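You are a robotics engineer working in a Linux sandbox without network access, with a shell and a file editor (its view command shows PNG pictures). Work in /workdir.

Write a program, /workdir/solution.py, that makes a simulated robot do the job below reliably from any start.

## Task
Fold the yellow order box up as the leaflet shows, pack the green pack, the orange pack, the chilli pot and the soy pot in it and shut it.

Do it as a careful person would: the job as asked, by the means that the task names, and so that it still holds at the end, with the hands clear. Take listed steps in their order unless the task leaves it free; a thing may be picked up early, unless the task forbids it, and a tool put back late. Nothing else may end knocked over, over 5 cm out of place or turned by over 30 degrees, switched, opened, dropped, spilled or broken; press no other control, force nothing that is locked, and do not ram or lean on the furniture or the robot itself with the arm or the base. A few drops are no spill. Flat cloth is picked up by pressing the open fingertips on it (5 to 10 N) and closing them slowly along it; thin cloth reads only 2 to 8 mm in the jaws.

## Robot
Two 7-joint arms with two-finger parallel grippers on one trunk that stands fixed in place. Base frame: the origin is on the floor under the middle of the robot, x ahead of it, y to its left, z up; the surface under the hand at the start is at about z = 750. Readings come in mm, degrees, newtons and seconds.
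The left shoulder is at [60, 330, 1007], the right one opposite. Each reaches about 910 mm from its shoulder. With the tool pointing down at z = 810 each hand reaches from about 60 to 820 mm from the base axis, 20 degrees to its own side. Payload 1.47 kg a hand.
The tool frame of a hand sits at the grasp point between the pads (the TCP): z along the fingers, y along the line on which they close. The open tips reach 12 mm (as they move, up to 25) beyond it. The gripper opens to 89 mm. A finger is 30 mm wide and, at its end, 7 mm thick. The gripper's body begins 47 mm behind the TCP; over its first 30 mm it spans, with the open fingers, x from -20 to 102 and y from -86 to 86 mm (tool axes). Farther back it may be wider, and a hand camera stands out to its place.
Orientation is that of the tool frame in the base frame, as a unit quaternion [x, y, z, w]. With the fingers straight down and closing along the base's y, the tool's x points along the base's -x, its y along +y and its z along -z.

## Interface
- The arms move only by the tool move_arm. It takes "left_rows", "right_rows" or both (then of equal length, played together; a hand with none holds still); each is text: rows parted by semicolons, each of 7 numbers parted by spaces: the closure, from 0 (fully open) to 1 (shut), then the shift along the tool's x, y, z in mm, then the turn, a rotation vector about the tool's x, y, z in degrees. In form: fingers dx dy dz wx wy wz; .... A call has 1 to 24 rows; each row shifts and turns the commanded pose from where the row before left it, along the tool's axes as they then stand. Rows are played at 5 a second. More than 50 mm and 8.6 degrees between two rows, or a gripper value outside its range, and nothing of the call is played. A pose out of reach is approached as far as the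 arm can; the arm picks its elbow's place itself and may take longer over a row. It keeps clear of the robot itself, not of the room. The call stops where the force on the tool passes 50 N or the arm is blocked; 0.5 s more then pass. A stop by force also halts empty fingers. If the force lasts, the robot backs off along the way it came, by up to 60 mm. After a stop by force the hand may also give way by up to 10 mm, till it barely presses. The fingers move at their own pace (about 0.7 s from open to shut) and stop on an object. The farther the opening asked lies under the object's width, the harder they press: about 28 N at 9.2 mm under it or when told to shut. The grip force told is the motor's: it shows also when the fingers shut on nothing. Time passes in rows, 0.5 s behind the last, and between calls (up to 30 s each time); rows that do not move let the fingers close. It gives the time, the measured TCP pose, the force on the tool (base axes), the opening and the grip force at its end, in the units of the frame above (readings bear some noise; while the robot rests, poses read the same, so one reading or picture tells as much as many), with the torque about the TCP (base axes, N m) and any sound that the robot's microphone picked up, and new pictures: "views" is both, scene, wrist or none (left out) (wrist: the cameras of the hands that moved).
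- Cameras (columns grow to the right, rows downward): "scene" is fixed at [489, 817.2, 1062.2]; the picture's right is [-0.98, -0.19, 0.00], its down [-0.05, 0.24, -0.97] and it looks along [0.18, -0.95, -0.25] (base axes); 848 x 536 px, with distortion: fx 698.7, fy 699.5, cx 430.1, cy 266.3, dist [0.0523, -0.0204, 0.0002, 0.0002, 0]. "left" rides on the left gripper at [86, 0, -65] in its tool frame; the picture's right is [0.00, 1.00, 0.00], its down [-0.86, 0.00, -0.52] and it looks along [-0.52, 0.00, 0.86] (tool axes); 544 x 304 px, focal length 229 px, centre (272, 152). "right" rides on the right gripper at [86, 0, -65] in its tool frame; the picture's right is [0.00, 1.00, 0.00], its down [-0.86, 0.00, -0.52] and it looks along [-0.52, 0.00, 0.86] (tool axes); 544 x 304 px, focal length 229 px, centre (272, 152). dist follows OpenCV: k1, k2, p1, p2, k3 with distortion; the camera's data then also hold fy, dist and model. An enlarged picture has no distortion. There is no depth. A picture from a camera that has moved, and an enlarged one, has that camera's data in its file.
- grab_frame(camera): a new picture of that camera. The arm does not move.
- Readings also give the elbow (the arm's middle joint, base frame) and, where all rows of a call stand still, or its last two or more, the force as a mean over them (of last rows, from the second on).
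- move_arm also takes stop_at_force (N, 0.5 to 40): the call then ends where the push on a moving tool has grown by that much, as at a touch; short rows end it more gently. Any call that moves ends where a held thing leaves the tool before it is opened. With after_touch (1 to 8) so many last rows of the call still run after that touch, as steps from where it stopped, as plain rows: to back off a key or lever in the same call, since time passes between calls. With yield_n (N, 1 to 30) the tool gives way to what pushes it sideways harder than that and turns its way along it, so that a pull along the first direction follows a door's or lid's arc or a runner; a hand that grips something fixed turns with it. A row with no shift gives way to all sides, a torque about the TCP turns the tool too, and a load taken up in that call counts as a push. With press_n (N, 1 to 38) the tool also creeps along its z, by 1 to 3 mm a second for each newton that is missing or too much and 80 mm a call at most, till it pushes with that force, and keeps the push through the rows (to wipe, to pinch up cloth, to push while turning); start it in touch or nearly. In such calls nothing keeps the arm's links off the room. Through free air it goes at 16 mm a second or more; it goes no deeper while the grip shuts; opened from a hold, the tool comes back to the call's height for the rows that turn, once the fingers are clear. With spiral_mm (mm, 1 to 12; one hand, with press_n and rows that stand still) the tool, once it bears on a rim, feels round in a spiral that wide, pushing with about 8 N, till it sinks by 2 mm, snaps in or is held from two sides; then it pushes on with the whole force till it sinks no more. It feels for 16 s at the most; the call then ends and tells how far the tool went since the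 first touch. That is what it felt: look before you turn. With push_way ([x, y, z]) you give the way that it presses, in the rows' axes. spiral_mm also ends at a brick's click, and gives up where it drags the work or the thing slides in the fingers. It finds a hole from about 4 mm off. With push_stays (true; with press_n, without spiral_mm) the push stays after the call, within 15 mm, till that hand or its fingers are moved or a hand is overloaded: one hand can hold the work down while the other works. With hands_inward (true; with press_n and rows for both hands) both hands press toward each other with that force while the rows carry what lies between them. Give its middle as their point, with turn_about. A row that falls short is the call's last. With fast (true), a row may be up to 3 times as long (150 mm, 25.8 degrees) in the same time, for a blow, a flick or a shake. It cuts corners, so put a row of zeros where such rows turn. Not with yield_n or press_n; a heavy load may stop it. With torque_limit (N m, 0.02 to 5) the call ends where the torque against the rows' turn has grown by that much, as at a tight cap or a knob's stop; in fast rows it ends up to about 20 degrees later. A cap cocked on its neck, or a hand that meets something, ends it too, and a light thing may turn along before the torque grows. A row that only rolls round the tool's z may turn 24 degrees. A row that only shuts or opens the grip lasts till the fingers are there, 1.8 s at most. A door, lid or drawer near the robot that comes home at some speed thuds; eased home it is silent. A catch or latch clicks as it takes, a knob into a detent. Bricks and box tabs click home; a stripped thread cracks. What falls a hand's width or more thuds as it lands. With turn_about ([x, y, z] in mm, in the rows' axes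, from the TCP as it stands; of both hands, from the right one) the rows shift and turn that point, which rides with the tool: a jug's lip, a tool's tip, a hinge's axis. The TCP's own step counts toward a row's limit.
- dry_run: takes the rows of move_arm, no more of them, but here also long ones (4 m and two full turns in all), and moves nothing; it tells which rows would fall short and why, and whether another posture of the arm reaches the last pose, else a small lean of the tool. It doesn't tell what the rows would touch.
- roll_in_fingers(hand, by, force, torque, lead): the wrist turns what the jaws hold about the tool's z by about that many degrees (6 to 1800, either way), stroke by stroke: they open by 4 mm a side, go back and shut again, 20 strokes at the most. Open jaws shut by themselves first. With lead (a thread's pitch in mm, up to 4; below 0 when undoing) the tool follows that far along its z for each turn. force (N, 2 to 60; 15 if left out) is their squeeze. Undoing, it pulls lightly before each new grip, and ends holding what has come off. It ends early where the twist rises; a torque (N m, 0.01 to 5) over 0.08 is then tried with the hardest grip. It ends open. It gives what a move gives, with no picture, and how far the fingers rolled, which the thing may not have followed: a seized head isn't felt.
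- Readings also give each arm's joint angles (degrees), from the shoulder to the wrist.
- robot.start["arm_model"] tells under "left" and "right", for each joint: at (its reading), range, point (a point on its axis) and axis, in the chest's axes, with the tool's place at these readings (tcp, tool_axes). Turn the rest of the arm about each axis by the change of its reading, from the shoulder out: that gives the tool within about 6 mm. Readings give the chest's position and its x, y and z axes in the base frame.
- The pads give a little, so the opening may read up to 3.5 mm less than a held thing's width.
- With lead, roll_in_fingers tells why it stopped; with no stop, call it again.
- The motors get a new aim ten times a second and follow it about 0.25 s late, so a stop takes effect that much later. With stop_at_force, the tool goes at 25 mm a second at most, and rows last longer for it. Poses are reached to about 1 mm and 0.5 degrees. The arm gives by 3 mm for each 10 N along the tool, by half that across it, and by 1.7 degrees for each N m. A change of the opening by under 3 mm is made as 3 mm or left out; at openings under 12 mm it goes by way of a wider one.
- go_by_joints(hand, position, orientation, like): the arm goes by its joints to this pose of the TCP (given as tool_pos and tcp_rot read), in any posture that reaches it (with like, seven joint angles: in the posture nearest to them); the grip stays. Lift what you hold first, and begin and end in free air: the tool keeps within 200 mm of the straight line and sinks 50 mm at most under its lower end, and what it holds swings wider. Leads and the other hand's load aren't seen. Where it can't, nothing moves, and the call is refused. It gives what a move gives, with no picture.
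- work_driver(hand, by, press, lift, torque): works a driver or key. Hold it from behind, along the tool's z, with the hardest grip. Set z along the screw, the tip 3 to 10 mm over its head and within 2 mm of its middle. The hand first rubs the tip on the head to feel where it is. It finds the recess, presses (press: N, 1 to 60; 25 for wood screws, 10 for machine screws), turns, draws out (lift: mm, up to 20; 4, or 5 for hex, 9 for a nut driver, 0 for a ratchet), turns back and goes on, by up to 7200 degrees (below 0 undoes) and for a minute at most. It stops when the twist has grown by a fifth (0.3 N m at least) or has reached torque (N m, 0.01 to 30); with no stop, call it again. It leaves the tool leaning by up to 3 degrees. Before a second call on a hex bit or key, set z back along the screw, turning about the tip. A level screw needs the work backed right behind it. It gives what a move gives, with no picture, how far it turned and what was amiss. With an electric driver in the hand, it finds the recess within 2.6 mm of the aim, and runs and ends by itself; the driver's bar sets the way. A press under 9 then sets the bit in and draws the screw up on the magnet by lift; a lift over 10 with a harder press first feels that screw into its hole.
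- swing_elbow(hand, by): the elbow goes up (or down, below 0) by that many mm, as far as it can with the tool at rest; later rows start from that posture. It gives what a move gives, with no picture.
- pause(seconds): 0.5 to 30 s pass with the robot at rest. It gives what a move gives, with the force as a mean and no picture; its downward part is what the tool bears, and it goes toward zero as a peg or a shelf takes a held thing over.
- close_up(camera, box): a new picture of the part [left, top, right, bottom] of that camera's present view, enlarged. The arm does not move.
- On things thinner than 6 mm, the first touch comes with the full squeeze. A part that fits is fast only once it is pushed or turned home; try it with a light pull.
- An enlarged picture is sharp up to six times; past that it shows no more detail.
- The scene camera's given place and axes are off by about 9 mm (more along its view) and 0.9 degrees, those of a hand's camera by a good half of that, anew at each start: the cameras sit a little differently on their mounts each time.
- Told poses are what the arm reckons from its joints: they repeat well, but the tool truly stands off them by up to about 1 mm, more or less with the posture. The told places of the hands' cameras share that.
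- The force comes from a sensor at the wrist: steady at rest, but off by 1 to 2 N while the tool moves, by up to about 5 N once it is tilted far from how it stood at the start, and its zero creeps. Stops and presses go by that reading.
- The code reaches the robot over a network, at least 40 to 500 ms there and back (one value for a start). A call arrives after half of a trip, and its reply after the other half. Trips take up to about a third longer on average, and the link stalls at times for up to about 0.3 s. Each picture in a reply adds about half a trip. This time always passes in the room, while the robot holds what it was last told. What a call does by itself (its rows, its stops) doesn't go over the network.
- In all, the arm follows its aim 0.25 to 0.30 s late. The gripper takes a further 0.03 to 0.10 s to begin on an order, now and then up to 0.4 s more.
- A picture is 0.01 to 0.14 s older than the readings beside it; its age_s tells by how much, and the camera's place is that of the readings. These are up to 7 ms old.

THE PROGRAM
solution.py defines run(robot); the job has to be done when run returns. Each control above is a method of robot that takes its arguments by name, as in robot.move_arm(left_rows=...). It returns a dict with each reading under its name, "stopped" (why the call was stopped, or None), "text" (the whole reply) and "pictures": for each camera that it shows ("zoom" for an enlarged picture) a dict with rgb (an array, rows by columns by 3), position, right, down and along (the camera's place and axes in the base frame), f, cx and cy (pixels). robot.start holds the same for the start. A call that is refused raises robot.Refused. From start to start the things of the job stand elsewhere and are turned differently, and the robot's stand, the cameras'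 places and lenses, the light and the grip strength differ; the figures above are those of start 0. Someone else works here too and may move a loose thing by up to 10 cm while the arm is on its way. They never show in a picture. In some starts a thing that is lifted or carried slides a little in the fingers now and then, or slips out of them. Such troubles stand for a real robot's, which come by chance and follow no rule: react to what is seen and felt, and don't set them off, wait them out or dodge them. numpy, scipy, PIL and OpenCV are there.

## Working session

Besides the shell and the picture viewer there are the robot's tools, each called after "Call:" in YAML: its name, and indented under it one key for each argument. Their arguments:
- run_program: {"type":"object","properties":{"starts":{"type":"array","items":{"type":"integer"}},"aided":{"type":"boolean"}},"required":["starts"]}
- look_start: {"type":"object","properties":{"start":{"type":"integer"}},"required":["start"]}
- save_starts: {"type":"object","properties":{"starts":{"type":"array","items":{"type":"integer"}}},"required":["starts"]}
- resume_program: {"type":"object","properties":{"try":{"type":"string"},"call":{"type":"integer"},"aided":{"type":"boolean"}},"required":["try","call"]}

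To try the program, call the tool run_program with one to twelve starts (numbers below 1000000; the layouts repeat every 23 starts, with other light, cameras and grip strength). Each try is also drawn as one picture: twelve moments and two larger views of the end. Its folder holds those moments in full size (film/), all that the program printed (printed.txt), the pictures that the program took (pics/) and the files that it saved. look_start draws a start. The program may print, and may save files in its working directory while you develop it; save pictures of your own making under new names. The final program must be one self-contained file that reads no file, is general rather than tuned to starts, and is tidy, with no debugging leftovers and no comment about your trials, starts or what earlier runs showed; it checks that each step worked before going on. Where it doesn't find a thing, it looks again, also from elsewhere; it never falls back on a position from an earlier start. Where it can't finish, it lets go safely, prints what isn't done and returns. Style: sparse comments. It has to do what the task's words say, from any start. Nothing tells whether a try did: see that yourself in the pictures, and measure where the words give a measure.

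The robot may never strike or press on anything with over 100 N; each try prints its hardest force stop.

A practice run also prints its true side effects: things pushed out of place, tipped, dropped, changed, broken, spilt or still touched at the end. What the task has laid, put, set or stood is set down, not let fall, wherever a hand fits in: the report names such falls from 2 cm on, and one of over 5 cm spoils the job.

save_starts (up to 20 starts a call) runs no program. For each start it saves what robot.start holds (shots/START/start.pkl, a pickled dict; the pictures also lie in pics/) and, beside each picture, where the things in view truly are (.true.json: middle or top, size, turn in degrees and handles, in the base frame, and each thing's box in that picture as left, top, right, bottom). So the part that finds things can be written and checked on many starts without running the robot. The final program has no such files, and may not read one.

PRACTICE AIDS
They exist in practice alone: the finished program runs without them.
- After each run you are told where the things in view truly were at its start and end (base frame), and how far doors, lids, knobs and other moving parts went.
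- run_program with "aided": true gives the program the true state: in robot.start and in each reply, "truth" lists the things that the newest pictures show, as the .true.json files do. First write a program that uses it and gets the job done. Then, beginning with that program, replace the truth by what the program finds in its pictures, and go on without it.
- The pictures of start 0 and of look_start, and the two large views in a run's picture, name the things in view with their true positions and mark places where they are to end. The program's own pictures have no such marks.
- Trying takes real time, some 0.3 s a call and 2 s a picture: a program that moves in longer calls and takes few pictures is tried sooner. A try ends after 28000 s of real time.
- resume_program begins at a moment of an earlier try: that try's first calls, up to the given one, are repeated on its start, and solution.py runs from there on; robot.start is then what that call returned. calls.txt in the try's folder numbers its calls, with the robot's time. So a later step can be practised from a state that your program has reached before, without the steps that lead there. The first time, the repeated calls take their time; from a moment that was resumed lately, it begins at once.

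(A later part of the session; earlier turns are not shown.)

```bash
cd /workdir && cat dev/ops.py
```

```text
# ---------------------------------------------------------------- the job

def arc(a0, a1, step=8):
    return np.linspace(a0, a1, int(np.ceil(abs(a1 - a0) / step)) + 1)


class Hands:
    """Moves that all steps share."""

    def __init__(self, robot):
        self.robot, self.arms = robot, Arms(robot)
        self.box, self.angles, self.items, self.parked = None, {}, {}, {}

    def P(self, *a, **k):
        return self.box.pose(*a, **k)

    def about(self, pose, point, by):
        """The pose turned about a point of the box, by a rotation vector in the box's axes."""
        R, point = turn(self.box.R @ by), self.box.world(point)
        return Pose(pose.gap, point + R @ (pose.tip - point), R @ pose.R)

    def shifted(self, s, by, gap=None):
        return self.arms.aim[s].moved(self.box.R @ np.multiply(by, [s, 1, 1]), gap)

    def go(self, s, keys, step=40):
        stop = self.arms.move({s: keys}, step)
        if stop:
            raise Failed('the %s hand was stopped: %s' % (NAME[s], stop))

    def route(self, s, goal, height):
        here = self.arms.aim[s]
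        z = max(self.box.origin[2] + height, here.tip[2], goal.tip[2])
        up = here.moved([0, 0, z - here.tip[2]])
        keys = [up] + self.arms.swing(s, up, goal.moved([0, 0, z - goal.tip[2]]))
        return [in_reach(s, key) for key in keys] + [goal] * 2

    def travel(self, s, goal, height=150):
        self.go(s, self.route(s, goal, height))
        self.arms.sync(s)

    def park(self, cam=75, u=200, y=20, gap=FULL, hands=NAME):
        """Lifts both hands to where their cameras see the whole box."""
        x0, y0, z0 = self.box.origin
        stand = Place(np.clip(x0, 380, 540), np.clip(y0, -80, 80), z0, -90)
        goals = {s: stand.pose(s, u, y, 240, gap, cam) for s in hands}
        ways = {s: self.route(s, p, 240) for s, p in goals.items() if not self.is_at(s, p)}
        stop = ways and self.arms.move(ways)
        if stop:
            raise Failed('the hands were stopped: ' + stop)
        for s in ways:
            self.arms.sync(s)
            if abs(cam) < 90:
                self.arms.straighten(s)

    def is_at(self, s, pose):
        here = self.arms.aim[s]
        return (np.linalg.norm(here.tip - pose.tip) < 25 and np.linalg.norm(turn_of(here.R.T @ pose.R)) < 5
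                and abs(here.gap - pose.gap) < 1)

    def feel(self, s, by):
        """Creeps along `by`; returns where the fingertips touched, or None."""
        start, rest = self.arms.aim[s], self.arms.read(s, 'force')
        if not self.arms.move({s: start.moved(by)}, 2, carrying=True, stop_at_force=5):
            return None
        way = np.divide(by, np.linalg.norm(by))
        self.mark('felt %s %s' % (self.arms.aim[s].tip.round(1), (self.arms.read(s, 'force') - rest).round(1)))
        touch = self.arms.aim[s].tip
        self.go(s, self.arms.aim[s].moved(-8 * way), 8)
        return touch

    def bear_down(self, s, force):
        """Lowers the hand, which is about to touch the card, until it presses with that force."""
        rest = self.arms.read(s, 'force')[2]
        self.go(s, self.arms.aim[s].moved([0, 0, self.box.origin[2] + CARD - 3 - self.arms.aim[s].tip[2]]), 4)
        for _ in range(4):
            lack = force - (self.arms.read(s, 'force')[2] - rest)
            if lack < 2:
                return
            self.go(s, self.arms.aim[s].moved([0, 0, -min(0.45 * lack, 4)]), 2)
        self.mark('weak press %.1f' % lack)

    def hold(self, s, u, y, gap=60, cam=0, out=0, force=16, height=150):
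        self.travel(s, self.P(s, u, y, 14, gap, cam, out, at=(13.5 * np.sign(out * cam), 0)), height)
        self.bear_down(s, force)

    def let_go(self, s, by=20):
        self.go(s, self.arms.aim[s].moved([0, 0, by]), 8)

    def touching(self, s, point, face, off=0, near=0, **stance):
        """Pose with the shut fingertips against a panel, given a point in it and its normal. With `near`, the
        jaws stand that far open and the finger nearer the robot touches."""
        pose = self.P(s, *point, near, **stance)
        n = self.box.R @ np.multiply(face, [s, 1, 1])
        if near:
            pose = pose.moved(pose.R[:, 1] * np.sign(pose.R[:, 1] @ self.box.R[:, 1]) * (near / 2 + 3.25))
        return pose.moved(n * (np.abs(n @ pose.R) @ [14.5, 3.25 if near else 6.5, 0] + CARD / 2 + off))


class Setup(Hands):
    """Brings the blank to the table's edge, where a finger can get under its front wall."""

    def feel_table(self):
        self.travel(RIGHT, self.P(RIGHT, 0, 0, 22, 0, self.box.yaw + 70))
        touch = self.feel(RIGHT, [0, 0, -45])
        if touch is None:
            raise Failed('the table was not felt')
        self.box = Place(*self.box.origin[:2], touch[2] - CARD, self.box.yaw)

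    def feel_edge_at(self, x, y):
        z = self.box.origin[2]
        self.travel(LEFT, Pose(0, [x, y, z + 12], FORWARD), 60)
        if self.feel(LEFT, [0, 0, -21]) is not None:
            raise Failed('no gap was found in front of the table')
        touch = self.feel(LEFT, [self.box.origin[0] - x, 0, 0])
        if touch is None:
            raise Failed("the table's edge was not felt")
        return touch[0] + 15.5

    def feel_edge(self):
        """Returns a frame on the table's front edge, with y pointing into the table."""
        rim = self.box.world(RIM)
        def free(x):
            return [y for y in range(-125, 151, 25) if rim[np.abs(rim[:, 1] - y) < 30, 0].min(initial=np.inf) > x]
        y1 = free(STAND_FRONT + 75)[-1]
        x1 = self.feel_edge_at(STAND_FRONT + 30, y1)
        y2 = min(free(x1 + 5) + [y1], key=lambda y: -abs(y - y1))
        slant = 0
        if abs(y2 - y1) >= 100:
            slant = np.degrees(np.arctan2(x1 - self.feel_edge_at(max(x1 - 40, STAND_FRONT + 30), y2), y1 - y2))
        return Place(x1, y1, self.box.origin[2], -90 - slant)

    def choose_place(self, edge):
        middle = np.mean([item.origin[1] for item in self.items.values()])
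        u = edge.local([edge.origin[0], np.clip(middle, -20, 60), 0])[0]
        return Place(*edge.world([u, 85, 0]), edge.yaw)

    def drag_ways(self, goal):
        """The blank goes most of the way before it turns, which keeps its lid off the things round it."""
        ends = [self.box, Place(*goal.world([0, 15, 0]), self.box.yaw), goal]
        if np.linalg.norm(self.box.origin - goal.origin) < 60:
            del ends[1]
        return [[a.toward(b, t) for t in np.linspace(0, 1, 13)] for a, b in zip(ends, ends[1:])]

    def clear_way(self, goal):
        swept = np.vstack([place.world(RIM) for way in self.drag_ways(goal) for place in way[2:]])[:, :2]
        for name, (s, width, _) in ITEMS.items():
            here, skew = self.items[name].origin, self.items[name].yaw - goal.yaw
            radius, side = (49, 25 * abs(cosd(skew)) + 42 * abs(sind(skew))) if width > 45 else (20, 20)
            def clear(p):
                u, y, _ = goal.local(p)
                ahead = y - radius - max(0, WORK_X - goal.origin[0])
                return (s * u - side > (310 if ahead < 95 else 275)
                        and np.linalg.norm(swept - p[:2], axis=1).min() > radius + 6)
            out = next(d for d in range(0, 400, 10) if clear(here + goal.R[:, 0] * s * d))
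            if out:
                self.move_aside(name, here + goal.R[:, 0] * s * (out + 15))

    def drag(self, way):
        """Two fingertips press the blank along. It only turns with them when they press on a small panel."""
        spin = wrap(way[-1].yaw - way[0].yaw)
        if abs(spin) < 1.5:
            s, u, cam = RIGHT, 0, way[0].yaw + 70
        else:
            s, u, cam = RIGHT if spin < 0 else LEFT, 127, 90 if abs(spin) > 60 else -90
        self.hold(s, u, 0, 76, cam, force=9)
        z = self.box.local(self.arms.aim[s].tip)[2]
        self.go(s, [place.pose(s, u, 0, z, 76, cam) for place in way[1:]], 12)
        self.mark('dragged')
        self.let_go(s)

    def align(self, goal):
        for _ in range(8):
            u, y, _ = goal.local(self.box.origin)
            if abs(u) < 15 and abs(y) < 4 and abs(wrap(self.box.yaw - goal.yaw)) < 2:
                return
            self.drag(self.drag_ways(goal)[0])
            self.survey('flat')
        raise Failed("the blank did not come to the table's edge")


class Tray(Setup):
    """Steps 2 to 5 of the leaflet."""

    def scoop_front(self):
        """Puts the left hand's lower finger under the front wall's edge."""
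        def finger(y, z, gap=60):
            return self.P(LEFT, 60, y, z, gap, -90, back=-40, at=(0, -gap / 2))
        self.travel(LEFT, finger(-135, 18), 120)
        self.go(LEFT, finger(-100, -24), 12)
        return finger

    def start_back_crease(self):
        """Bends the back wall's crease a little, so that a finger fits under the lid."""
        self.hold(RIGHT, 40, 88)
        finger = self.scoop_front()
        def carry(a, off=0):
            return finger(HALF_Y - (174 + off) * cosd(a) + 22 * sind(40), (174 + off) * sind(a) - 22 * cosd(40))
        self.go(LEFT, [carry(a) for a in arc(0, 62, 3)], 12)
        self.mark('lifted')
        self.go(LEFT, [carry(48, 5), carry(36, 15), carry(28, 50)], 15)
        self.go(LEFT, self.shifted(LEFT, [60, 0, 40]))
        self.let_go(RIGHT, 60)
        self.travel(RIGHT, self.P(RIGHT, 30, 32, 50, 60), 60)
        self.go(RIGHT, [self.P(RIGHT, 30, 32, 26, 60), self.P(RIGHT, 30, 25, CARD - 1, 60)], 6)
        self.let_go(RIGHT)

    def raise_front(self):
        self.hold(RIGHT, 60, 25)
        finger = self.scoop_front()
        keys = [finger(-HALF_Y - 57 * cosd(a) + 20 * sind(40), 57 * sind(a) - 20 * cosd(40)) for a in arc(0, 48)]
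        keys += [finger(-HALF_Y - 41 * cosd(a) - 2 * sind(a), 1 + 41 * sind(a) - 2 * cosd(a), 40) for a in arc(60, 141)]
        self.go(LEFT, keys + keys[-1:], 8)
        self.mark('front pushed')
        self.go(LEFT, [finger(-58, 48, 40), finger(-95, 75, 40)], 10)

    def raise_back(self):
        self.hold(RIGHT, 190, 0, cam=90, out=22, height=100)
        def finger(a, u=66, r=205):
            return self.P(LEFT, u, HALF_Y + r * cosd(a) + 17 * sind(a), r * sind(a) - 17 * cosd(a), 0, 0, out=63,
                          back=np.interp(a, [30, 70], [-20, 0]))
        def presser(a, r, u, out, back):
            return self.touching(LEFT, [u, HALF_Y + r * cosd(a), 1 + r * sind(a)], [0, sind(a), -cosd(a)], out=out, back=back)
        self.travel(LEFT, finger(17, 180), 130)
        self.go(LEFT, finger(17), 25)
        self.mark('under lid')
        keys = [finger(a) for a in arc(17, 100, 5)]
        keys += [presser(105 + 25 * t, 190 - 142 * t, 66 - 26 * t, 65 - 50 * t, 25 * t) for t in np.linspace(0, 1, 9)]
        self.go(LEFT, keys, 20)
        self.mark('130')
        for a, sink in ((140, 0), (160, 9), (164, 16), (165, 18), (166, 20), (167, 22), (167, 24)):
            self.go(LEFT, presser(a, 48, 40, 15, 25).moved([0, 0, -sink]), 4)
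            self.mark('press %d %s' % (sink, self.box.local(self.arms.measured(LEFT, 0).tip).round(1)))
            if np.linalg.norm(self.arms.read(LEFT, 'force')) > 35:
                break
        keys = [presser(a, 48, 40, 15, 25) for a in arc(a, 130)]
        self.go(LEFT, keys + [presser(a, 50, 40, 15 + (130 - a) * 0.7, 25) for a in arc(120, 72)], 10)
        self.go(LEFT, self.shifted(LEFT, [90, 40, 60]))
        self.let_go(RIGHT, 60)

    def bracing(self, s, u=55, y=-17, z=12):
        return self.P(s, u, y, z, 60, 90, 15, at=(13.5, 0))

    def brace(self, s):
        """Presses the floor down, with the hand's side keeping the lid from tipping forward."""
        self.travel(s, self.bracing(s, 190, -45, 85), 85)
        self.go(s, [self.bracing(s, 55, -45, 85), self.bracing(s, 55, -28, 50), self.bracing(s)], 25)
        self.bear_down(s, 12)

    def unbrace(self, s):
        self.go(s, self.bracing(s), 5)
        self.go(s, [self.bracing(s, 55, -26, 50), self.bracing(s, 55, -45, 90), self.bracing(s, 190, -45, 90)], 25)

    def slide_back(self, by):
        self.brace(RIGHT)
        self.go(RIGHT, self.shifted(RIGHT, [0, by, 0]), 8)
        self.box = Place(*self.box.world([0, by, 0]), self.box.yaw)
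        self.unbrace(RIGHT)

    def fold_ear(self, s, e, wall, to=156, first=0):
        """e is -1 for the front ear and 1 for the back ear."""
        up, inward = np.array([0, e * cosd(wall), sind(wall)]), np.array([0, -e * sind(wall), cosd(wall)])
        def finger(a, off=0):
            along, face = [cosd(a), 0, 0] + sind(a) * inward, [sind(a), 0, 0] - cosd(a) * inward
            back = np.interp(a, [10, 90], [15, -22] if e > 0 else [-22, 0])
            h = np.interp(a, [30, 100], [19 if e > 0 else 24, 24])
            cam = np.interp(a, [60, 130], [120, 70]) if e > 0 else 65
            return self.touching(s, [96, e * HALF_Y, 1] + h * up + 38 * along, face, off, cam=cam, out=40, back=back)
        start = finger(first, 14)
        self.travel(s, start.moved(self.box.R @ [s * 70, 0, 45]), 75)
        self.go(s, [start] + [finger(a) for a in arc(first, to, 12)], 14)
        self.mark('ear pushed')
        self.go(s, self.shifted(s, [75, -e * 15, 45]), 25)

    def fold_ears(self, s):
        self.brace(-s)
        self.fold_ear(s, 1, 87, first=-48)
        self.fold_ear(s, -1, 55)
        self.unbrace(-s)

    def square_back(self, s):
        def finger(u, y):
            return self.touching(s, [u, y, 90], [0, 1, 0], out=45, back=20)
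        self.travel(s, finger(185, 92), 90)
        self.go(s, [finger(70, 92), finger(70, 75)], 30)
        self.go(s, [finger(70, HALF_Y - 8), finger(70, 85)], 8)
        self.go(s, finger(200, 85))

    def grip_front(self, s, wall=57):
        def hand(h, gap):
            pose = self.P(s, 45, -HALF_Y, 1 + h, gap, 90, out=38)
            return self.about(pose, [0, -HALF_Y, 1], [90 - wall, 0, 0])
        self.travel(s, hand(85, 36), 110)
        self.go(s, [hand(24, 36), hand(24, 0), hand(24, 0)], 15)

    def pusher(self, s, u, z, gap, out, y=10, back=-42):
        """Pose that puts the lowest corner of the finger nearer the box's middle at (u, y, z)."""
        return self.P(s, u, y, z, gap, 0, out, back, at=(-14, -gap / 2 - 3))

    def roll_wall(self, s, lifted, upright=None):
        def lifter(a):
            t = (a - 30) / 60
            return self.pusher(s, HALF_X + 92 * cosd(a) + 12 * sind(a), 92 * sind(a) - 12 * cosd(a), 56 * t, 45 - 45 * t, -30, 0)
        self.travel(s, self.pusher(s, 240, 26, 0, 45, -30, 0), 110)
        lower = [self.arms.aim[-s]]
        self.go(-s, lifted, 12)
        self.go(s, self.pusher(s, 192, 26, 0, 45, -30, 0), 15)
        self.mark('under')
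        self.arms.move({s: [self.arms.aim[s].toward(lifter(30), t) for t in np.linspace(0.125, 1, 8)], -s: lower}, 10)
        self.go(s, [lifter(a) for a in arc(30, 90)] + [self.pusher(s, HALF_X + 10, 94, 56, 0, -20, -24)], 14)
        self.mark('up')
        if upright:
            self.go(-s, upright, 8)
        keys = [self.pusher(s, 96 - 40 * sind(a) + 7 * cosd(a), 57 + 40 * cosd(a) + 3 * sind(a), 56, 0, -20, -24) for a in arc(10, 90, 10)]
        self.go(s, keys, 6)
        self.go(s, [self.pusher(s, u, z, gap, 0, -20, -24) for u, z, gap in ((54, 42, 52), (60, 26, 40), (76, 20, 21))], 5)
        self.mark('150')
        def cage(z, gap=7, u=97.5, y=25, back=-42):
            return self.P(s, u, y, z, gap, back=back)
        self.go(s, [cage(27, 22, 89, -7, -24), cage(30, 22, 89), cage(24, 22, 89)], 6)
        self.arms.clicks = 0
        self.go(s, [cage(23, 12, 94), cage(23), cage(23), cage(16)], 4)
        for z in range(13, 2, -2):
            self.go(s, cage(z), 2)
            if self.arms.read(s, 'force')[2] > 16 or self.arms.clicks:
                break
        self.mark('pressed %d' % z)
        for k in range(5):
            if self.arms.clicks:
                break
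            self.go(s, [cage(z - k // 2, gap) for gap in (13, 13, 0, 0, 0, 0, 13, 13)], 14)
        self.go(s, [cage(z, 24), cage(28, 24, 96), cage(28, 24, 96, -7, -24)], 6)
        self.mark('latched %d after %d' % (self.arms.clicks, k))
        if not self.arms.clicks:
            raise Failed('no click')
        return cage(28, 0, 96, -7, -24)

    def let_wall_go(self, s):
        free = self.arms.aim[s].moved(gap=26)
        self.go(s, [free, free, free.moved([0, 0, 60]), free.moved(self.box.R @ [s * 90, -40, 90])], 20)

    def roll_walls(self):
        self.grip_front(LEFT)
        self.square_back(RIGHT)
        self.mark('gripped')
        grip = self.arms.aim[LEFT]
        pinch = self.roll_wall(RIGHT, self.about(grip, [-217, 0, 0], [0, -9, 0]).moved([0, 0, 22]),
                               [self.about(grip, [0, -HALF_Y, 1], [-33, 0, 0])])
        self.go(RIGHT, [pinch] * 3)
        free = self.arms.aim[LEFT].moved(gap=30)
        self.go(LEFT, [free, free, free.moved(-free.R[:, 2] * 70)], 20)
        self.roll_wall(LEFT, self.arms.aim[RIGHT].moved([0, 0, 66]))
        for s in (LEFT, RIGHT):
            self.let_wall_go(s)


class Packing(Tray):
    def take(self, name, lean, heading):
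        """Grips the item after a look from close above; returns the hand's pose as a function of the item's place."""
        s, width, _ = ITEMS[name]
        low, grip = (15 if width > 45 else 19), width - 3
        def hand(place, z, gap=grip):
            return place.pose(1, 0, 0, low + z, gap, 0, back=lean)
        def stance():
            item = self.items[name]
            yaw = bearing(s, hand(item, 0)) - 90
            return Place(*item.origin, yaw + (wrap(2 * (item.yaw - yaw)) / 2 if width > 45 else s * heading))
        for _ in range(6):
            before = stance()
            self.travel(s, hand(before, 55, width + 28), 70)
            self.find_item(name)
            at = stance()
            if np.linalg.norm(at.origin - before.origin) > 20:
                continue
            self.go(s, [hand(at, 55, width + 28), hand(at, 22, width + 28)], 15)
            if not self.arms.move({s: hand(at, 0, width + 28)}, 4, stop_at_force=6):
                self.go(s, [hand(at, 0, width + 8), hand(at, 0), hand(at, 0)], 10)
                self.mark('gripped %s %s' % (self.arms.read(s, 'opening'), self.arms.read(s, 'finger_force')))
                if self.holds(name):
                    return at, hand
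            self.go(s, [self.arms.aim[s].moved(gap=width + 28)] * 2, 15)
        raise Failed('the %s could not be gripped' % name)

    def holds(self, name):
        s, width, _ = ITEMS[name]
        return -2 < self.arms.read(s, 'opening') - width < 4

    def move_aside(self, name, goal):
        s, width, _ = ITEMS[name]
        for _ in range(3):
            at, hand = self.take(name, 0, 0)
            there = Place(*goal, at.yaw)
            self.arms.move({s: [hand(at, 6), hand(there, 6), hand(there, 0)]}, 10, carrying=True)
            held = self.holds(name)
            self.items[name] = Place(*self.arms.aim[s].tip[:2], goal[2], at.yaw)
            self.go(s, [self.arms.aim[s].moved(gap=width + 20)] * 3 + [self.shifted(s, [0, 0, 55], width + 20)], 15)
            if held:
                return
        raise Failed('the %s could not be moved aside' % name)

    def pack(self, name, x, y):
        """Takes the item from the table and sets it down at (x, y) in the box."""
        s, width, _ = ITEMS[name]
        at, hand = self.take(name, 16, 70)
        def over(x, y, z, gap=width - 3):
            return hand(Place(*self.box.world([x, y, 0]), self.box.yaw + s * np.interp(s * x, [60, 270], [180, 135])), z, gap)
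        lane = s * 270
        keys = [hand(at, 38)] + [hand(Place(*self.box.world([lane, -15, 0]), a), 38) for a in arc(at.yaw, self.box.yaw + s * 135, 45)]
        keys += [over(s * 170, -15, 68), over(x, -15, 68), over(x, y, 66), over(x, y, 36)]
        stop = self.arms.move({s: keys}, 20, carrying=True)
        self.mark('carried %s' % self.holds(name))
        self.arms.sync(s)
        stop = self.arms.move({s: over(x, y, CARD)}, 4, carrying=True, stop_at_force=5)
        free = self.arms.aim[s].moved(gap=width + 4)
        self.go(s, [free] * 3 + [over(x, y, 70, free.gap)], 12)
        self.go(s, [over(x, -15, 85, free.gap), over(lane, -15, 95, free.gap)])

    def over_middle(self, z, gap, y=4, at=(0, 0)):
        return self.P(RIGHT, 0, y, z, gap, 180, back=-16, at=at)

    def work_in_box(self, keys, step):
        self.travel(RIGHT, self.over_middle(100, keys[0].gap, -21), 100)
        self.go(RIGHT, [self.over_middle(75, keys[0].gap), keys[0]], 12)
        self.go(RIGHT, keys[1:], step)
        gap = keys[-1].gap
        self.go(RIGHT, [self.over_middle(75, gap), self.over_middle(105, gap, -21)], 15)
        self.go(RIGHT, self.P(RIGHT, 270, -15, 110, gap, -130, back=-16))

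    def spread(self):
        """Opens the jaws between the packs to make room for the pots."""
        self.work_in_box([self.over_middle(20, gap) for gap in (0, 15, 15, 22, 22, 28, 28, 34, 34, 34, 28)], 15)

    def gather(self):
        """Presses a fingertip on each pack and draws both against the pots, which leaves room for the lid's wings."""
        steps = [(36, 84), (30, 84)] + [(30, gap) for gap in (84, 80.5, 77, 73.5, 70, 66.5, 63, 63)] + [(36, 63)]
        self.work_in_box([self.over_middle(z, gap, at=(12.5, 0)) for z, gap in steps], 3)


class Closing(Packing):
    """Steps 6 and 7 of the leaflet."""

    def pinch_lid(self):
        """Takes the lid by its top and breaks its crease in; the light box would slide away from a stiff one."""
        def hand(z, gap):
            return self.P(RIGHT, 20, HALF_Y, z, gap, -90)
        self.travel(RIGHT, hand(245, 50), 245)
        self.go(RIGHT, [hand(160, 50), hand(160, 0), hand(160, 0)], 20)
        bends = [*arc(0, 48, 4), *arc(48, -4, 4), 0]
        self.go(RIGHT, [self.about(hand(160, 0), [0, HALF_Y, WALL + 1], [a, 0, 0]) for a in bends], 10)

    def fold_wing(self, s):
        """The near finger takes the wing round its crease, then the jaws shut on wing and lid."""
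        def finger(a, off=0):
            return self.touching(s, [90 + 35 * cosd(a), HALF_Y - 35 * sind(a), 122], [sind(a), cosd(a), 0], off, near=46,
                                 cam=90, out=57, back=np.interp(a, [30, 90], [20, 0]))
        def jaws(gap):
            return self.P(s, 60, HALF_Y - max(gap / 2 - 6.5, 0), 122, gap, 90, 57)
        self.travel(s, finger(0, 14).moved(self.box.R @ [s * 60, 0, 25]), 130)
        self.go(s, [finger(0, 14)] + [finger(a) for a in arc(0, 135, 12)], 12)
        self.go(s, [jaws(gap) for gap in (28, 13, 0, 0, 13, 13, 0, 0, 0)], 13)
        self.mark('wing pinched %s %s' % (self.arms.read(s, 'opening'), self.arms.read(s, 'finger_force')))

    def let_wing_go(self, s):
        def hand(u, gap):
            return self.P(s, u, HALF_Y + 7 - gap / 2, 122, gap, 90, 57)
        self.go(s, [hand(60, 14), hand(60, 72), hand(60, 72)], 12)
        self.go(s, [hand(125, 72), hand(190, 72).moved([0, 0, 30])], 25)

    def fold_tuck(self):
        def finger(a, off=0):
            return self.touching(RIGHT, [25, HALF_Y - 38 * sind(a), 173 + 38 * cosd(a)], [0, cosd(a), sind(a)], off, out=20)
        self.travel(RIGHT, finger(0, 10), 240)
        self.go(RIGHT, [finger(a) for a in arc(0, 146, 12)], 10)
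        self.go(RIGHT, [finger(a) for a in arc(130, 70, 15)] + [finger(70, 25)], 15)
        self.go(RIGHT, self.shifted(RIGHT, [170, 0, 0]))

    def fold_flaps(self):
        self.pinch_lid()
        self.fold_wing(LEFT)
        free = self.arms.aim[RIGHT].moved(gap=40)
        self.go(RIGHT, [free, free, free.moved([0, 0, 85])], 25)
        self.fold_tuck()
        self.fold_wing(RIGHT)
        for s in (RIGHT, LEFT):
            self.let_wing_go(s)

    def lower_lid(self):
        """The far finger pushes the lid down while the near one keeps the tuck flap upright."""
        def hand(a, r=78, gap=None):
            y, z = HALF_Y - r * sind(a) + cosd(a), WALL + 1 + r * cosd(a) + sind(a)
            gap = gap or (116 - r) * sind(a) + cosd(a) - 1
            return self.P(RIGHT, 10, y - gap / 2, z, gap, -90)
        self.travel(RIGHT, hand(-6, 100, 86), 215)
        self.go(RIGHT, [hand(a, 100 - a * 22 / 48, 86) for a in arc(0, 48, 6)] + [hand(59, 78, 86)] + [hand(60)] * 3, 8)
        self.mark('tuck in')
        self.go(RIGHT, [hand(a) for a in arc(60, 72, 2)] + [hand(74, 78, 54), hand(89, 78, 56)], 4)
        self.mark('lid 89')
        self.go(RIGHT, self.shifted(RIGHT, [0, 0, 45]), 10)

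    def press_lid(self):
        self.travel(RIGHT, self.P(RIGHT, 0, -42, 70, 0, -90), 100)
        self.arms.move({RIGHT: self.P(RIGHT, 0, -42, 52, 0, -90)}, 2, stop_at_force=6)
        self.go(RIGHT, self.shifted(RIGHT, [0, 0, 50]), 10)
```

```bash
cd /workdir && cat dev/see.py && cat dev/job.py && cat dev/dbg.py && cat mk from lg
```

```text
# ---------------------------------------------------------------- pictures

def hand_parts(pose):
    """Corners of convex parts that together cover a hand."""
    g, r = pose.gap / 2, reach(pose.gap)
    parts = [[(a * x, b * y, z) for a in (-1, 1) for x, y, z in shape] for b in (-1, 1) for shape in (
        [(16, g, r), (16, g + 8, r), (16, g, r - 48), (16, g + 8, r - 48), (10, g + 14, r - 13), (10, g + 14, r - 48)],
        [(15, g + 2, r - 38), (15, g + 20, r - 38), (15, 0, -60), (8, g + 52, r - 62), (8, g + 52, r - 82)])]
    parts.append([(a * x, b * y, z) for a in (-1, 1) for b in (-1, 1) for x, y, z in ((25, 52, -47), (45, 50, -260))])
    parts.append([(x, b * 17, z) for b in (-1, 1) for x, z in ((75, -62), (115, -70), (115, -110), (30, -130))])
    return [np.array(part) @ pose.R.T + pose.tcp for part in parts]


class View:
    """A hand camera's picture, white-balanced, with its yellow pixels and those that the hands hide."""

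    def __init__(self, s, picture, hands, mount):
        self.s, self.picture, self.mount = s, picture, mount
        rgb = picture['rgb'].astype(np.float32)
        self.hidden = self.cover(hand_parts(hands[s])[:4] + hand_parts(hands[-s]))
        self.hidden = cv2.dilate(self.hidden, np.ones((5, 5), np.uint8) if mount.any() else np.ones((21, 21), np.uint8))
        top, low = rgb.max(axis=2), rgb.min(axis=2)
        grey = (low > 0.7 * top) & (low > 40) & (top < 245) & (self.hidden == 0)
        tint = np.median(rgb[grey] / rgb[grey][:, 1:2], axis=0) if grey.sum() > 2000 else 1
        self.rgb = (rgb / tint).astype(np.float32)
        r, g, b = cv2.split(cv2.GaussianBlur(self.rgb, (0, 0), 0.7))
        self.yellow = ((g - b > 0.45 * (g + 8)) & (g > 0.6 * r) & (g < 0.98 * r)).astype(np.float32)
        self.vote = (2 * self.yellow - 1) * (self.hidden == 0)

    def project(self, points):
        p = self.picture
        axes = np.column_stack([p['right'], p['down'], p['along']])
        q = ((points - np.asarray(p['position'])) @ axes - self.mount[:3]) @ turn(self.mount[3:] / 10)
        return q[..., :2] / np.maximum(q[..., 2:], 5) * p['f'] + [p['cx'] - 0.5, p['cy'] - 0.5]

    def cover(self, parts):
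        mask = np.zeros(self.picture['rgb'].shape[:2], np.uint8)
        corners = np.round(self.project(np.vstack(parts)) * 8).astype(np.int32)
        for part in np.split(corners, np.cumsum([len(part) for part in parts])[:-1]):
            cv2.fillConvexPoly(mask, cv2.convexHull(part), 1, shift=3)
        return mask


def pick(image, at, outside=0):
    return cv2.remap(image, at.astype(np.float32), None, cv2.INTER_LINEAR, borderValue=outside)


def plane(place, z, half, step):
    """Points of a level square round the place; the first index runs along its x."""
    g = np.arange(-(half // step), half // step + 1) * step
    return place.world(np.dstack([*np.meshgrid(g, g, indexing='ij'), np.full((len(g), len(g)), z)]))


def panel_frames(box, angles):
    frames = {None: (box.R, box.world([0, 0, CARD / 2]))}
    for name, (parent, point, axis, _) in PANELS.items():
        R, t = frames[parent]
        fold, point = turn(np.multiply([*axis, 0], angles.get(name, 0))), np.array([*point, 0])
        frames[name] = R @ fold, t + R @ (point - fold @ point)
    return frames


def panel_corners(box, angles):
    frames = panel_frames(box, angles)
    return [np.array(outline) @ frames[name][0][:, :2].T + frames[name][1] for name, (*_, outline) in PANELS.items()]


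def panel_edges(box, angles):
    """For points all along the panels' outlines: place, direction of the edge and normal of the panel."""
    frames, rows = panel_frames(box, angles), []
    for name, (points, directions) in EDGES.items():
        R, t = frames[name]
        rows.append([points @ R.T + t, directions @ R.T, np.broadcast_to(R[:, 2], points.shape)])
    return np.concatenate(rows, axis=1)


def find_blank(views, z):
    """Best place for the flat blank anywhere on the table."""
    step, best = 6, (-np.inf, None)
    shape = np.zeros((101, 101), np.float32)
    for *_, outline in PANELS.values():
        cv2.fillPoly(shape, [np.int32(np.round(np.array(outline)[:, ::-1] / step + 50))], 1)
    shape += 0.5 * (shape - cv2.dilate(shape, np.ones((9, 9), np.uint8)))
    for yaw in range(-180, 180, 8):
        grid = plane(Place(500, 0, z, yaw), CARD, 620, step)
        votes = np.clip(sum(pick(view.vote, view.project(grid)) for view in views), -1, 1)
        score = cv2.filter2D(votes, -1, shape, borderType=cv2.BORDER_CONSTANT)
        i = np.unravel_index(score.argmax(), score.shape)
        best = max(best, (score[i], Place(*grid[i][:2], z, yaw)), key=lambda entry: entry[0])
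    return best[1]


class Shape:
    """Fits the box's place, and the angles of the creases named, to its outline in the pictures."""

    def __init__(self, views, box, angles, creases=()):
        self.views, self.z, self.angles, self.creases = views, box.origin[2], angles, list(creases)
        self.guess = np.array([*box.origin[:2], box.yaw] + [angles.get(name, 0) for name in creases], float)
        self.values = self.guess

    def model(self, values=None):
        x, y, yaw, *angles = self.values if values is None else values
        return Place(x, y, self.z, yaw), {**self.angles, **dict(zip(self.creases, angles))}

    def overlap(self, values):
        corners = panel_corners(*self.model(values))
        doubt = 0.4 * np.abs(values - self.guess)[3:].sum()
        return sum(cv2.sumElems(view.vote * view.cover(corners))[0] for view in self.views) - doubt

    def search(self):
        best, unit = self.overlap(self.values), np.diag([1, 1, 0.4] + [1.5] * len(self.creases))
        ways = [*unit[:2], unit[0] + unit[1], unit[0] - unit[1], *unit[2:]]
        for step in (4, 48, 24, 12, 6, 3, 1.5):
            for _ in range(8):
                before = best
                for way in ways:
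                    for values in (self.values + step * way, self.values - step * way):
                        score = self.overlap(values)
                        if score > best:
                            best, self.values = score, values
                if best == before:
                    break
        return self

    def match_edges(self, view, span):
        """Which outline points border the background, their outward normals and how far out the picture has them."""
        points, directions, _ = panel_edges(*self.model())
        cover, at = view.cover(panel_corners(*self.model())).astype(np.float32), view.project(points)
        out = (view.project(points + directions) - at) @ [[0, 1], [-1, 0]]
        out /= np.linalg.norm(out, axis=1, keepdims=True) + 1e-9
        out *= np.sign(np.diff(pick(cover, at[:, None] + out[:, None] * [[2], [-2]])) + 1e-6)
        t = np.arange(-span - 2.5, span + 2.6, 0.5)
        line = at[:, None] + out[:, None] * t[:, None]
        model, yellow, blue = pick(cover, line), pick(view.yellow, line), pick(view.rgb[..., 2], line)
        drop = yellow[:, :-10] + yellow[:, 3:-7] - yellow[:, 7:-3] - yellow[:, 10:] - 0.03 * np.abs(t[5:-5])
        k = drop.argmax(axis=1)
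        near = np.take_along_axis(blue, k[:, None] + np.arange(1, 11), axis=1)
        rise = near[:, -1:] - near[:, :3].mean(axis=1, keepdims=True)
        card = np.clip((near[:, -1:] - near) / np.maximum(rise, 1), 0, 1).sum(axis=1)
        offset = np.where(rise[:, 0] > 25, t[k + 1] - 0.25 + card / 2, t[k + 5])
        border = (model[:, (t < -0.9) & (t > -4)].min(axis=1) > 0.5) & (model[:, (t > 1.4) & (t < 4)].max(axis=1) < 0.5)
        border &= pick(view.hidden, line, 1).max(axis=1) == 0
        use = border & (drop.max(axis=1) > 1.2)
        return use, out[use], (at * out).sum(axis=1)[use] + offset[use], border.sum()

    def refine(self, mounts=()):
        """Least squares on the outline; the cameras' mounts, if given, are fitted too. Sets `quality`,
        the share of the outline that lies where the model has it."""
        n = len(self.values)
        for span in (7, 4, 2.5):
            matches, start = [self.match_edges(view, span) for view in self.views], self.values

            def misses(x):
                for mount, values in zip(mounts, x[n:].reshape(-1, 6)):
                    mount[:] = values
                points, _, normals = panel_edges(*self.model(x[:n]))
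                rows = []
                for view, (use, out, seen, _) in zip(self.views, matches):
                    faces = [(view.project(points[use] + side * normals[use]) * out).sum(axis=1) for side in (-1, 1)]
                    rows.append(np.maximum(*faces) - seen)
                return np.concatenate(rows + [(x[:n] - start) / 20, x[n:] / 8])
            fit = least_squares(misses, np.concatenate([self.values, *mounts]), loss='soft_l1', f_scale=0.4, max_nfev=12)
            self.values, left = fit.x[:n], misses(fit.x)[:-len(fit.x)]
        self.quality = (np.abs(left) < 1.5).sum() / max(sum(match[3] for match in matches), 60)
        self.left = left
        return self


def flap_angle(views, box, angles, name):
    """The angle at which a flap's free edges lie best on edges in the pictures; it may stand in front of other card."""
    points, directions = EDGES[name]
    free = np.abs(points[:, 0]) > 100

    def contrast(angle):
        R, t = panel_frames(box, {**angles, name: angle})[name]
        total = 0
        for view in views:
            at = view.project(points[free] @ R.T + t)
            out = (view.project((points + directions)[free] @ R.T + t) - at) @ [[0, 1], [-1, 0]]
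            line = at[:, None] + out[:, None] / np.linalg.norm(out, axis=1)[:, None, None] * [[-1.5], [0], [1.5]]
            total += np.minimum(np.ptp(np.log(pick(view.rgb[..., 1], line) + 10), axis=1), 0.4).mean()
        return total
    return max(range(-40, 121, 2), key=contrast)


def item_top(name, step):
    """Sketch of an item's top: its colours, its extent and the part in the item's own colour."""
    _, width, colour = ITEMS[name]
    half = np.array([27, 45] if width > 45 else [21, 21])
    n = 2 * (half // step).astype(int) + 1
    x, y = np.meshgrid(*[(np.arange(4 * k) - 2 * k + 0.5) * step / 4 for k in n], indexing='ij')
    if width > 45:
        inside = (abs(x) < 26) & (abs(y - 1) < 43.5)
        ink = ((y > 17.5) | (abs(x) > 24.5) | (y < -41)) + 0.35 * (abs(x) < 20) * ((abs(y - 7) < 3) * 1.0 - (abs(y - 29.5) < 3.5))
        stars = np.hypot(abs(x) - 10, abs(y + 12.7) - 8.3) < 5.5
    else:
        inside, stars = np.hypot(x, y) < 20, np.zeros(x.shape, bool)
        ink = (np.hypot(x, y) < 16.7) - 0.3 * (np.hypot(x, y) < 8)
    image = 220 + ink[..., None] * np.subtract(colour, 220)
    image[stars] = 210, 180, 110
    return [cv2.resize(a.astype(np.float32), (int(n[1]), int(n[0])), interpolation=cv2.INTER_AREA)
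            for a in (image, inside, inside * (ink > 0.9))]


def redness(rgb):
    rgb = np.asarray(rgb, float)
    return (rgb[..., 0] - rgb[..., 1]) / (rgb[..., 0] + rgb[..., 1] + 10)


def match_item(view, name, place, half, step):
    """Best match of the item's top, turned like the place, in a square round it."""
    image, inside, ink = item_top(name, step)
    image = (image - np.average(image.reshape(-1, 3), axis=0, weights=inside.ravel())) * inside[..., None]
    grid = plane(place, ITEM_TOP, half + 48, step)
    at = view.project(grid)
    seen = pick(view.rgb, at)

    def mean(values, weights):
        return cv2.filter2D(values, -1, weights / weights.sum(), borderType=cv2.BORDER_CONSTANT)
    together = sum(cv2.filter2D(seen[..., c], -1, image[..., c]) for c in range(3)) / np.sqrt((image ** 2).sum() * inside.sum())
    spread = np.sqrt(np.maximum(mean((seen ** 2).sum(axis=2), inside) - (mean(seen, inside) ** 2).sum(axis=2), 0) + 150)
    own, hue = redness(ITEMS[name][2]), redness(mean(seen, ink))
    fits = (hue / own > 0.3 if abs(own) > 0.2 else abs(hue - 0.03) < 0.1) & (mean(np.float32(pick(view.hidden, at, 1)), inside) < 0.1)
    score = together / spread * fits * (np.linalg.norm(grid[..., :2] - place.origin[:2], axis=2) <= half)
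    i = np.unravel_index(score.argmax(), score.shape)
    return score[i], Place(*grid[i][:2], place.origin[2], place.yaw)


def find_item(view, name, around, half):
    """Score and place of the item's best match within `half` of a point."""
    def best(origin, yaws, half, step):
        return max((match_item(view, name, Place(*origin, yaw), half, step) for yaw in yaws), key=lambda match: match[0])
    pack = ITEMS[name][1] > 45
    _, place = best(around, range(0, 360, 15) if pack else [0], half, 3 if pack else 2)
    for turns in ((-9, -6, -3, 0, 3, 6, 9), (-1.5, 0, 1.5)) if pack else [[0]]:
        score, place = best(place.origin, place.yaw + np.array(turns), 6, 1)
    return score, place


class Job(Closing):
    def work(self):
        self.first_look()
        self.feel_table()
        self.calibrate()
        self.edge = self.feel_edge()
        self.mark('edge %s %.1f' % (self.edge.origin.round(1), self.edge.yaw))
        goal = self.choose_place(self.edge)
        self.park()
        self.clear_way(goal)
        self.survey('flat')
        self.align(goal)
        self.fold()
        self.fill()
        self.shut()

    def fold(self):
        self.start_back_crease()
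        self.survey('creased')
        self.raise_front()
        self.survey('front', [LEFT])
        self.let_go(RIGHT)
        self.raise_back()
        self.survey('back')
        while self.box.origin[0] < WORK_X - 25:
            self.slide_back(WORK_X - self.box.origin[0])
            self.survey('back')
        for s in (LEFT, RIGHT):
            self.fold_ears(s)
        self.survey('ears')
        self.roll_walls()
        self.survey('tray')

    def fill(self):
        self.pack('green pack', -42, 4)
        self.pack('orange pack', 42, 4)
        self.spread()
        self.pack('chilli pot', 0, 28)
        self.pack('soy pot', 0, -19)
        self.gather()
        self.survey('packed')

    def shut(self):
        self.fold_flaps()
        self.survey('flaps')
        self.lower_lid()
        self.press_lid()
        self.survey('shut')


def short(k): return k.replace('yellow order box ', '').replace('left ', 'L').replace('right ', 'R').replace(' wall', '').replace(' flap', '').replace('lid wing', 'wing').replace('front ear', 'fe').replace('back ear', 'be').replace('wall ', '')
class Count:
    def __init__(s, r, n): s.r, s.n, s.start = r, n, r.start
    def __getattr__(s, k):
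        f = getattr(s.r, k)
        if k == 'Refused': return f
        def g(**a):
            r = f(**a); s.n += 1
            snd = [l for l in r.get('text', '').split('\n') if any(w in l.lower() for w in ('click', 'sound', 'thud', 'heard'))]
            if snd: print('SOUND', s.n, snd, [k for k in r if 'left' not in k and 'right' not in k] if not hasattr(Dev, 'k') else '', file=Dev.log, flush=True); Dev.k = 1
            if r.get('stopped') and 'as much as' not in r['stopped']: print('STOP', s.n, r['stopped'][:70], file=Dev.log, flush=True)
            for l in r.get('text', '').split('\n'):
                if any(w in l for w in ('short', 'reach', 'limit ')): print('NOTE', s.n, l[:200], file=Dev.log, flush=True)
            return r
        return g
import sys, pickle, base64
STATE = None
class Dev(Job):
    log = None; cams = ('scene',); ang = {}; shots = None; verbose = True
    def __init__(self, robot):
        st = pickle.loads(base64.b64decode(STATE)) if STATE else None
        self.fake = type(robot).__name__ == 'Sim'
        if not self.fake: Dev.log = open('log.txt', 'w'); robot = Count(robot, st['n'] if st else 0)
        super().__init__(robot)
        if st:
            self.arms.aim = {h: Pose(*v) for h, v in st['aim'].items()}; self.box = Place(*st['box']); Dev.ang = st['ang']
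            self.items = {k: Place(*v) for k, v in st['items'].items()}
        self.T0 = {t['name']: t for t in robot.start['truth']}; self.nshot = 0; self.elbow = {h: [] for h in NAME}
    def say(self, *a):
        if self.fake: return print(*a)
        if self.log is None: Dev.log = open('log.txt', 'w')
        print(*a, file=self.log, flush=True)
    def truth(self, cams=None):
        T = {}; self.pics = {}
        for cam in cams or self.cams:
            r = self.arms.robot.grab_frame(camera=cam); self.pics.update(r['pictures'])
            for t in r['truth']: T[t['name']] = t
        self.T0.update(T)
        return T
    def keep(self, tag, cams):
        T = self.truth(cams); self.nshot += 1
        if not self.fake:
            pics = {c: {**p, 'rgb': cv2.imencode('.png', p['rgb'])[1]} for c, p in self.pics.items()}
            pickle.dump(dict(tag=tag, pics=pics, T=T, T0=self.T0, box=(*self.box.origin, self.box.yaw), open={h: self.arms.aim[h].gap for h in NAME}, now={k: v for k, v in self.arms.now.items() if k[:4] in ('left', 'righ')}, ang=Dev.ang), open('shot%02d.pkl' % self.nshot, 'wb'))
        return T
    def true_box(self, T):
        t = T.get('yellow order box')
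        if t: self.box = Place(t['centre'][0], t['centre'][1], self.box.origin[2] if self.box else 750, t['yaw'])
    def first_look(self):
        self.true_box(self.T0); self.park()
    def calibrate(self):
        self.park(-165, 130, -80, 0); self.keep('A', ('left', 'right', 'scene')); self.survey('flat')
        self.items = {k: Place(*self.T0[k]['centre'][:2], self.box.origin[2], self.T0[k]['yaw']) for k in ITEMS}
    def survey(self, stage, hands=NAME):
        self.park(hands=hands); T = self.keep(stage, ('left', 'right')); self.mark(stage.upper(), T); self.true_box(T)
    def find_item(self, name):
        T = self.keep(name, (NAME[ITEMS[name][0]],))
        if name not in T: T = self.truth(('scene', 'left', 'right'))
        t = T.get(name, self.T0[name]); self.items[name] = Place(*t['centre'][:2], self.box.origin[2], t['yaw'])
    def go(self, s, *a):
        super().go(s, *a)
        if not self.fake: self.elbow[s].append(self.arms.read(s, 'elbow'))
    def mark(self, tag, T=None):
        R = self.arms.robot; T = T or self.truth(); t = T.get('yellow order box')
        A = {short(k): round(v['now']) for k, v in T.items() if 'now' in v}
        ch = ' '.join(f'{k}={v}' for k, v in A.items() if abs(v - self.ang.get(k, 0)) > 1); Dev.ang = {**self.ang, **{k: v for k, v in A.items() if abs(v - self.ang.get(k, 0)) > 1}}
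        s = f"{tag}: {ch} | " + (f"box {np.round(self.box.local(t['centre']) - [0, 0, 1]).astype(int)} {wrap(t['yaw'] - self.box.yaw):.0f} tilt {t['tilt']:.0f}" if t else '')
        for h in NAME:
            F = self.box.R.T @ self.arms.read(h, 'force')
            if np.linalg.norm(F) > 1.5: s += f" {NAME[h][0]}F{np.round(F).astype(int)}"
        if type(R).__name__ == 'Sim':
            T = {}
            for (a, b), v in R.touch.items():
                k = short(a).replace('tipa', 'tip').replace('tipb', 'tip').replace('thicka', 'tip').replace('thickb', 'tip') + '/' + short(b); T[k] = max(T.get(k, 0), v)
            old = getattr(self, 'T', {}); self.T = T; R.touch = {}
            s += ' | ' + ', '.join(f'{k} {v:.0f}' for k, v in T.items() if v > 1.8 * old.get(k, 0) + .05 and (k[:2] in ('L ', 'R ') or v > 4))
            for h, Q in R.qs.items():
                if Q:
                    Q = np.array(Q); r = lambda i: f'{Q[:, i].min():.0f}..{Q[:, i].max():.0f}'
                    if Q[:, 5].min() < 22 or abs(Q[:, 4]).max() > 115 or abs(Q[:, 6]).max() > 135: s += f' [{NAME[h][0]} J5 {r(4)} J6 {r(5)} J7 {r(6)}]'
                R.qs[h] = []
            print(s)
            if t['centre'][2] < 700: raise Failed('fell')
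            if self.shots is not None:
                im = R.render(self.box.world(self.eye), self.box.world(self.focus), self.zoom); cv2.putText(im, tag, (4, 14), 0, .5, (0, 0, 0)); self.shots.append(im)
        else:
            err = [np.linalg.norm(self.arms.measured(h, self.arms.aim[h].gap).tcp - self.arms.aim[h].tcp) for h in NAME]
            st = dict(n=R.n, aim={h: (p.gap, p.tip, p.R) for h, p in self.arms.aim.items()}, box=(*self.box.origin, self.box.yaw), ang=Dev.ang, items={k: (*p.origin, p.yaw) for k, p in self.items.items()})
            open('states.txt', 'a').write(f"{R.n} {base64.b64encode(pickle.dumps(st)).decode()}\n")
            E = {h: np.array(v + [self.arms.read(h, 'elbow')]) for h, v in self.elbow.items()}; self.elbow = {h: [] for h in NAME}
            if tag == 'PACKED': s += ' ' + str({k[0]: self.box.local(T[k]['centre']).round().astype(int).tolist() for k in ITEMS if k in T})
            self.say(R.n, s, '| err', np.round(err).astype(int), 'J', *['%d,%d,%d,%d' % tuple(self.arms.read(h, 'joint angles')[[2, 4, 5, 6]]) for h in NAME], 'Ry %d z %d %d' % (E[1][:, 1].min(), E[-1][:, 2].min(), E[1][:, 2].min()), 't', round(self.arms.now['clock']))
    eye, focus, zoom = (-330, -420, 420), (0, 20, 60), 520


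def run(robot):
    J = Dev(robot)
    try: MAIN(J)
    except Failed as e: J.mark('FAILED ' + str(e))
MAIN = Job.work
#!/bin/bash
cd /workdir; cat "$@" > solution.py; python3 -c "import ast;ast.parse(open('solution.py').read())"
#!/bin/bash
# ./from RUNNUMBER CALL  -> dev/state.py
cd /workdir; d=$(ls -d runs/$1_*); echo "STATE = '$(grep "^$2 " $d/states.txt | tail -1 | cut -d' ' -f2)'" > dev/state.py; echo $d $(wc -c < dev/state.py)
#!/bin/bash
cd /workdir; for d in $(ls -d runs/* | tail -${1:-1}); do echo "== $d calls $(wc -l < $d/calls.txt)"; cat $d/log.txt; done
```

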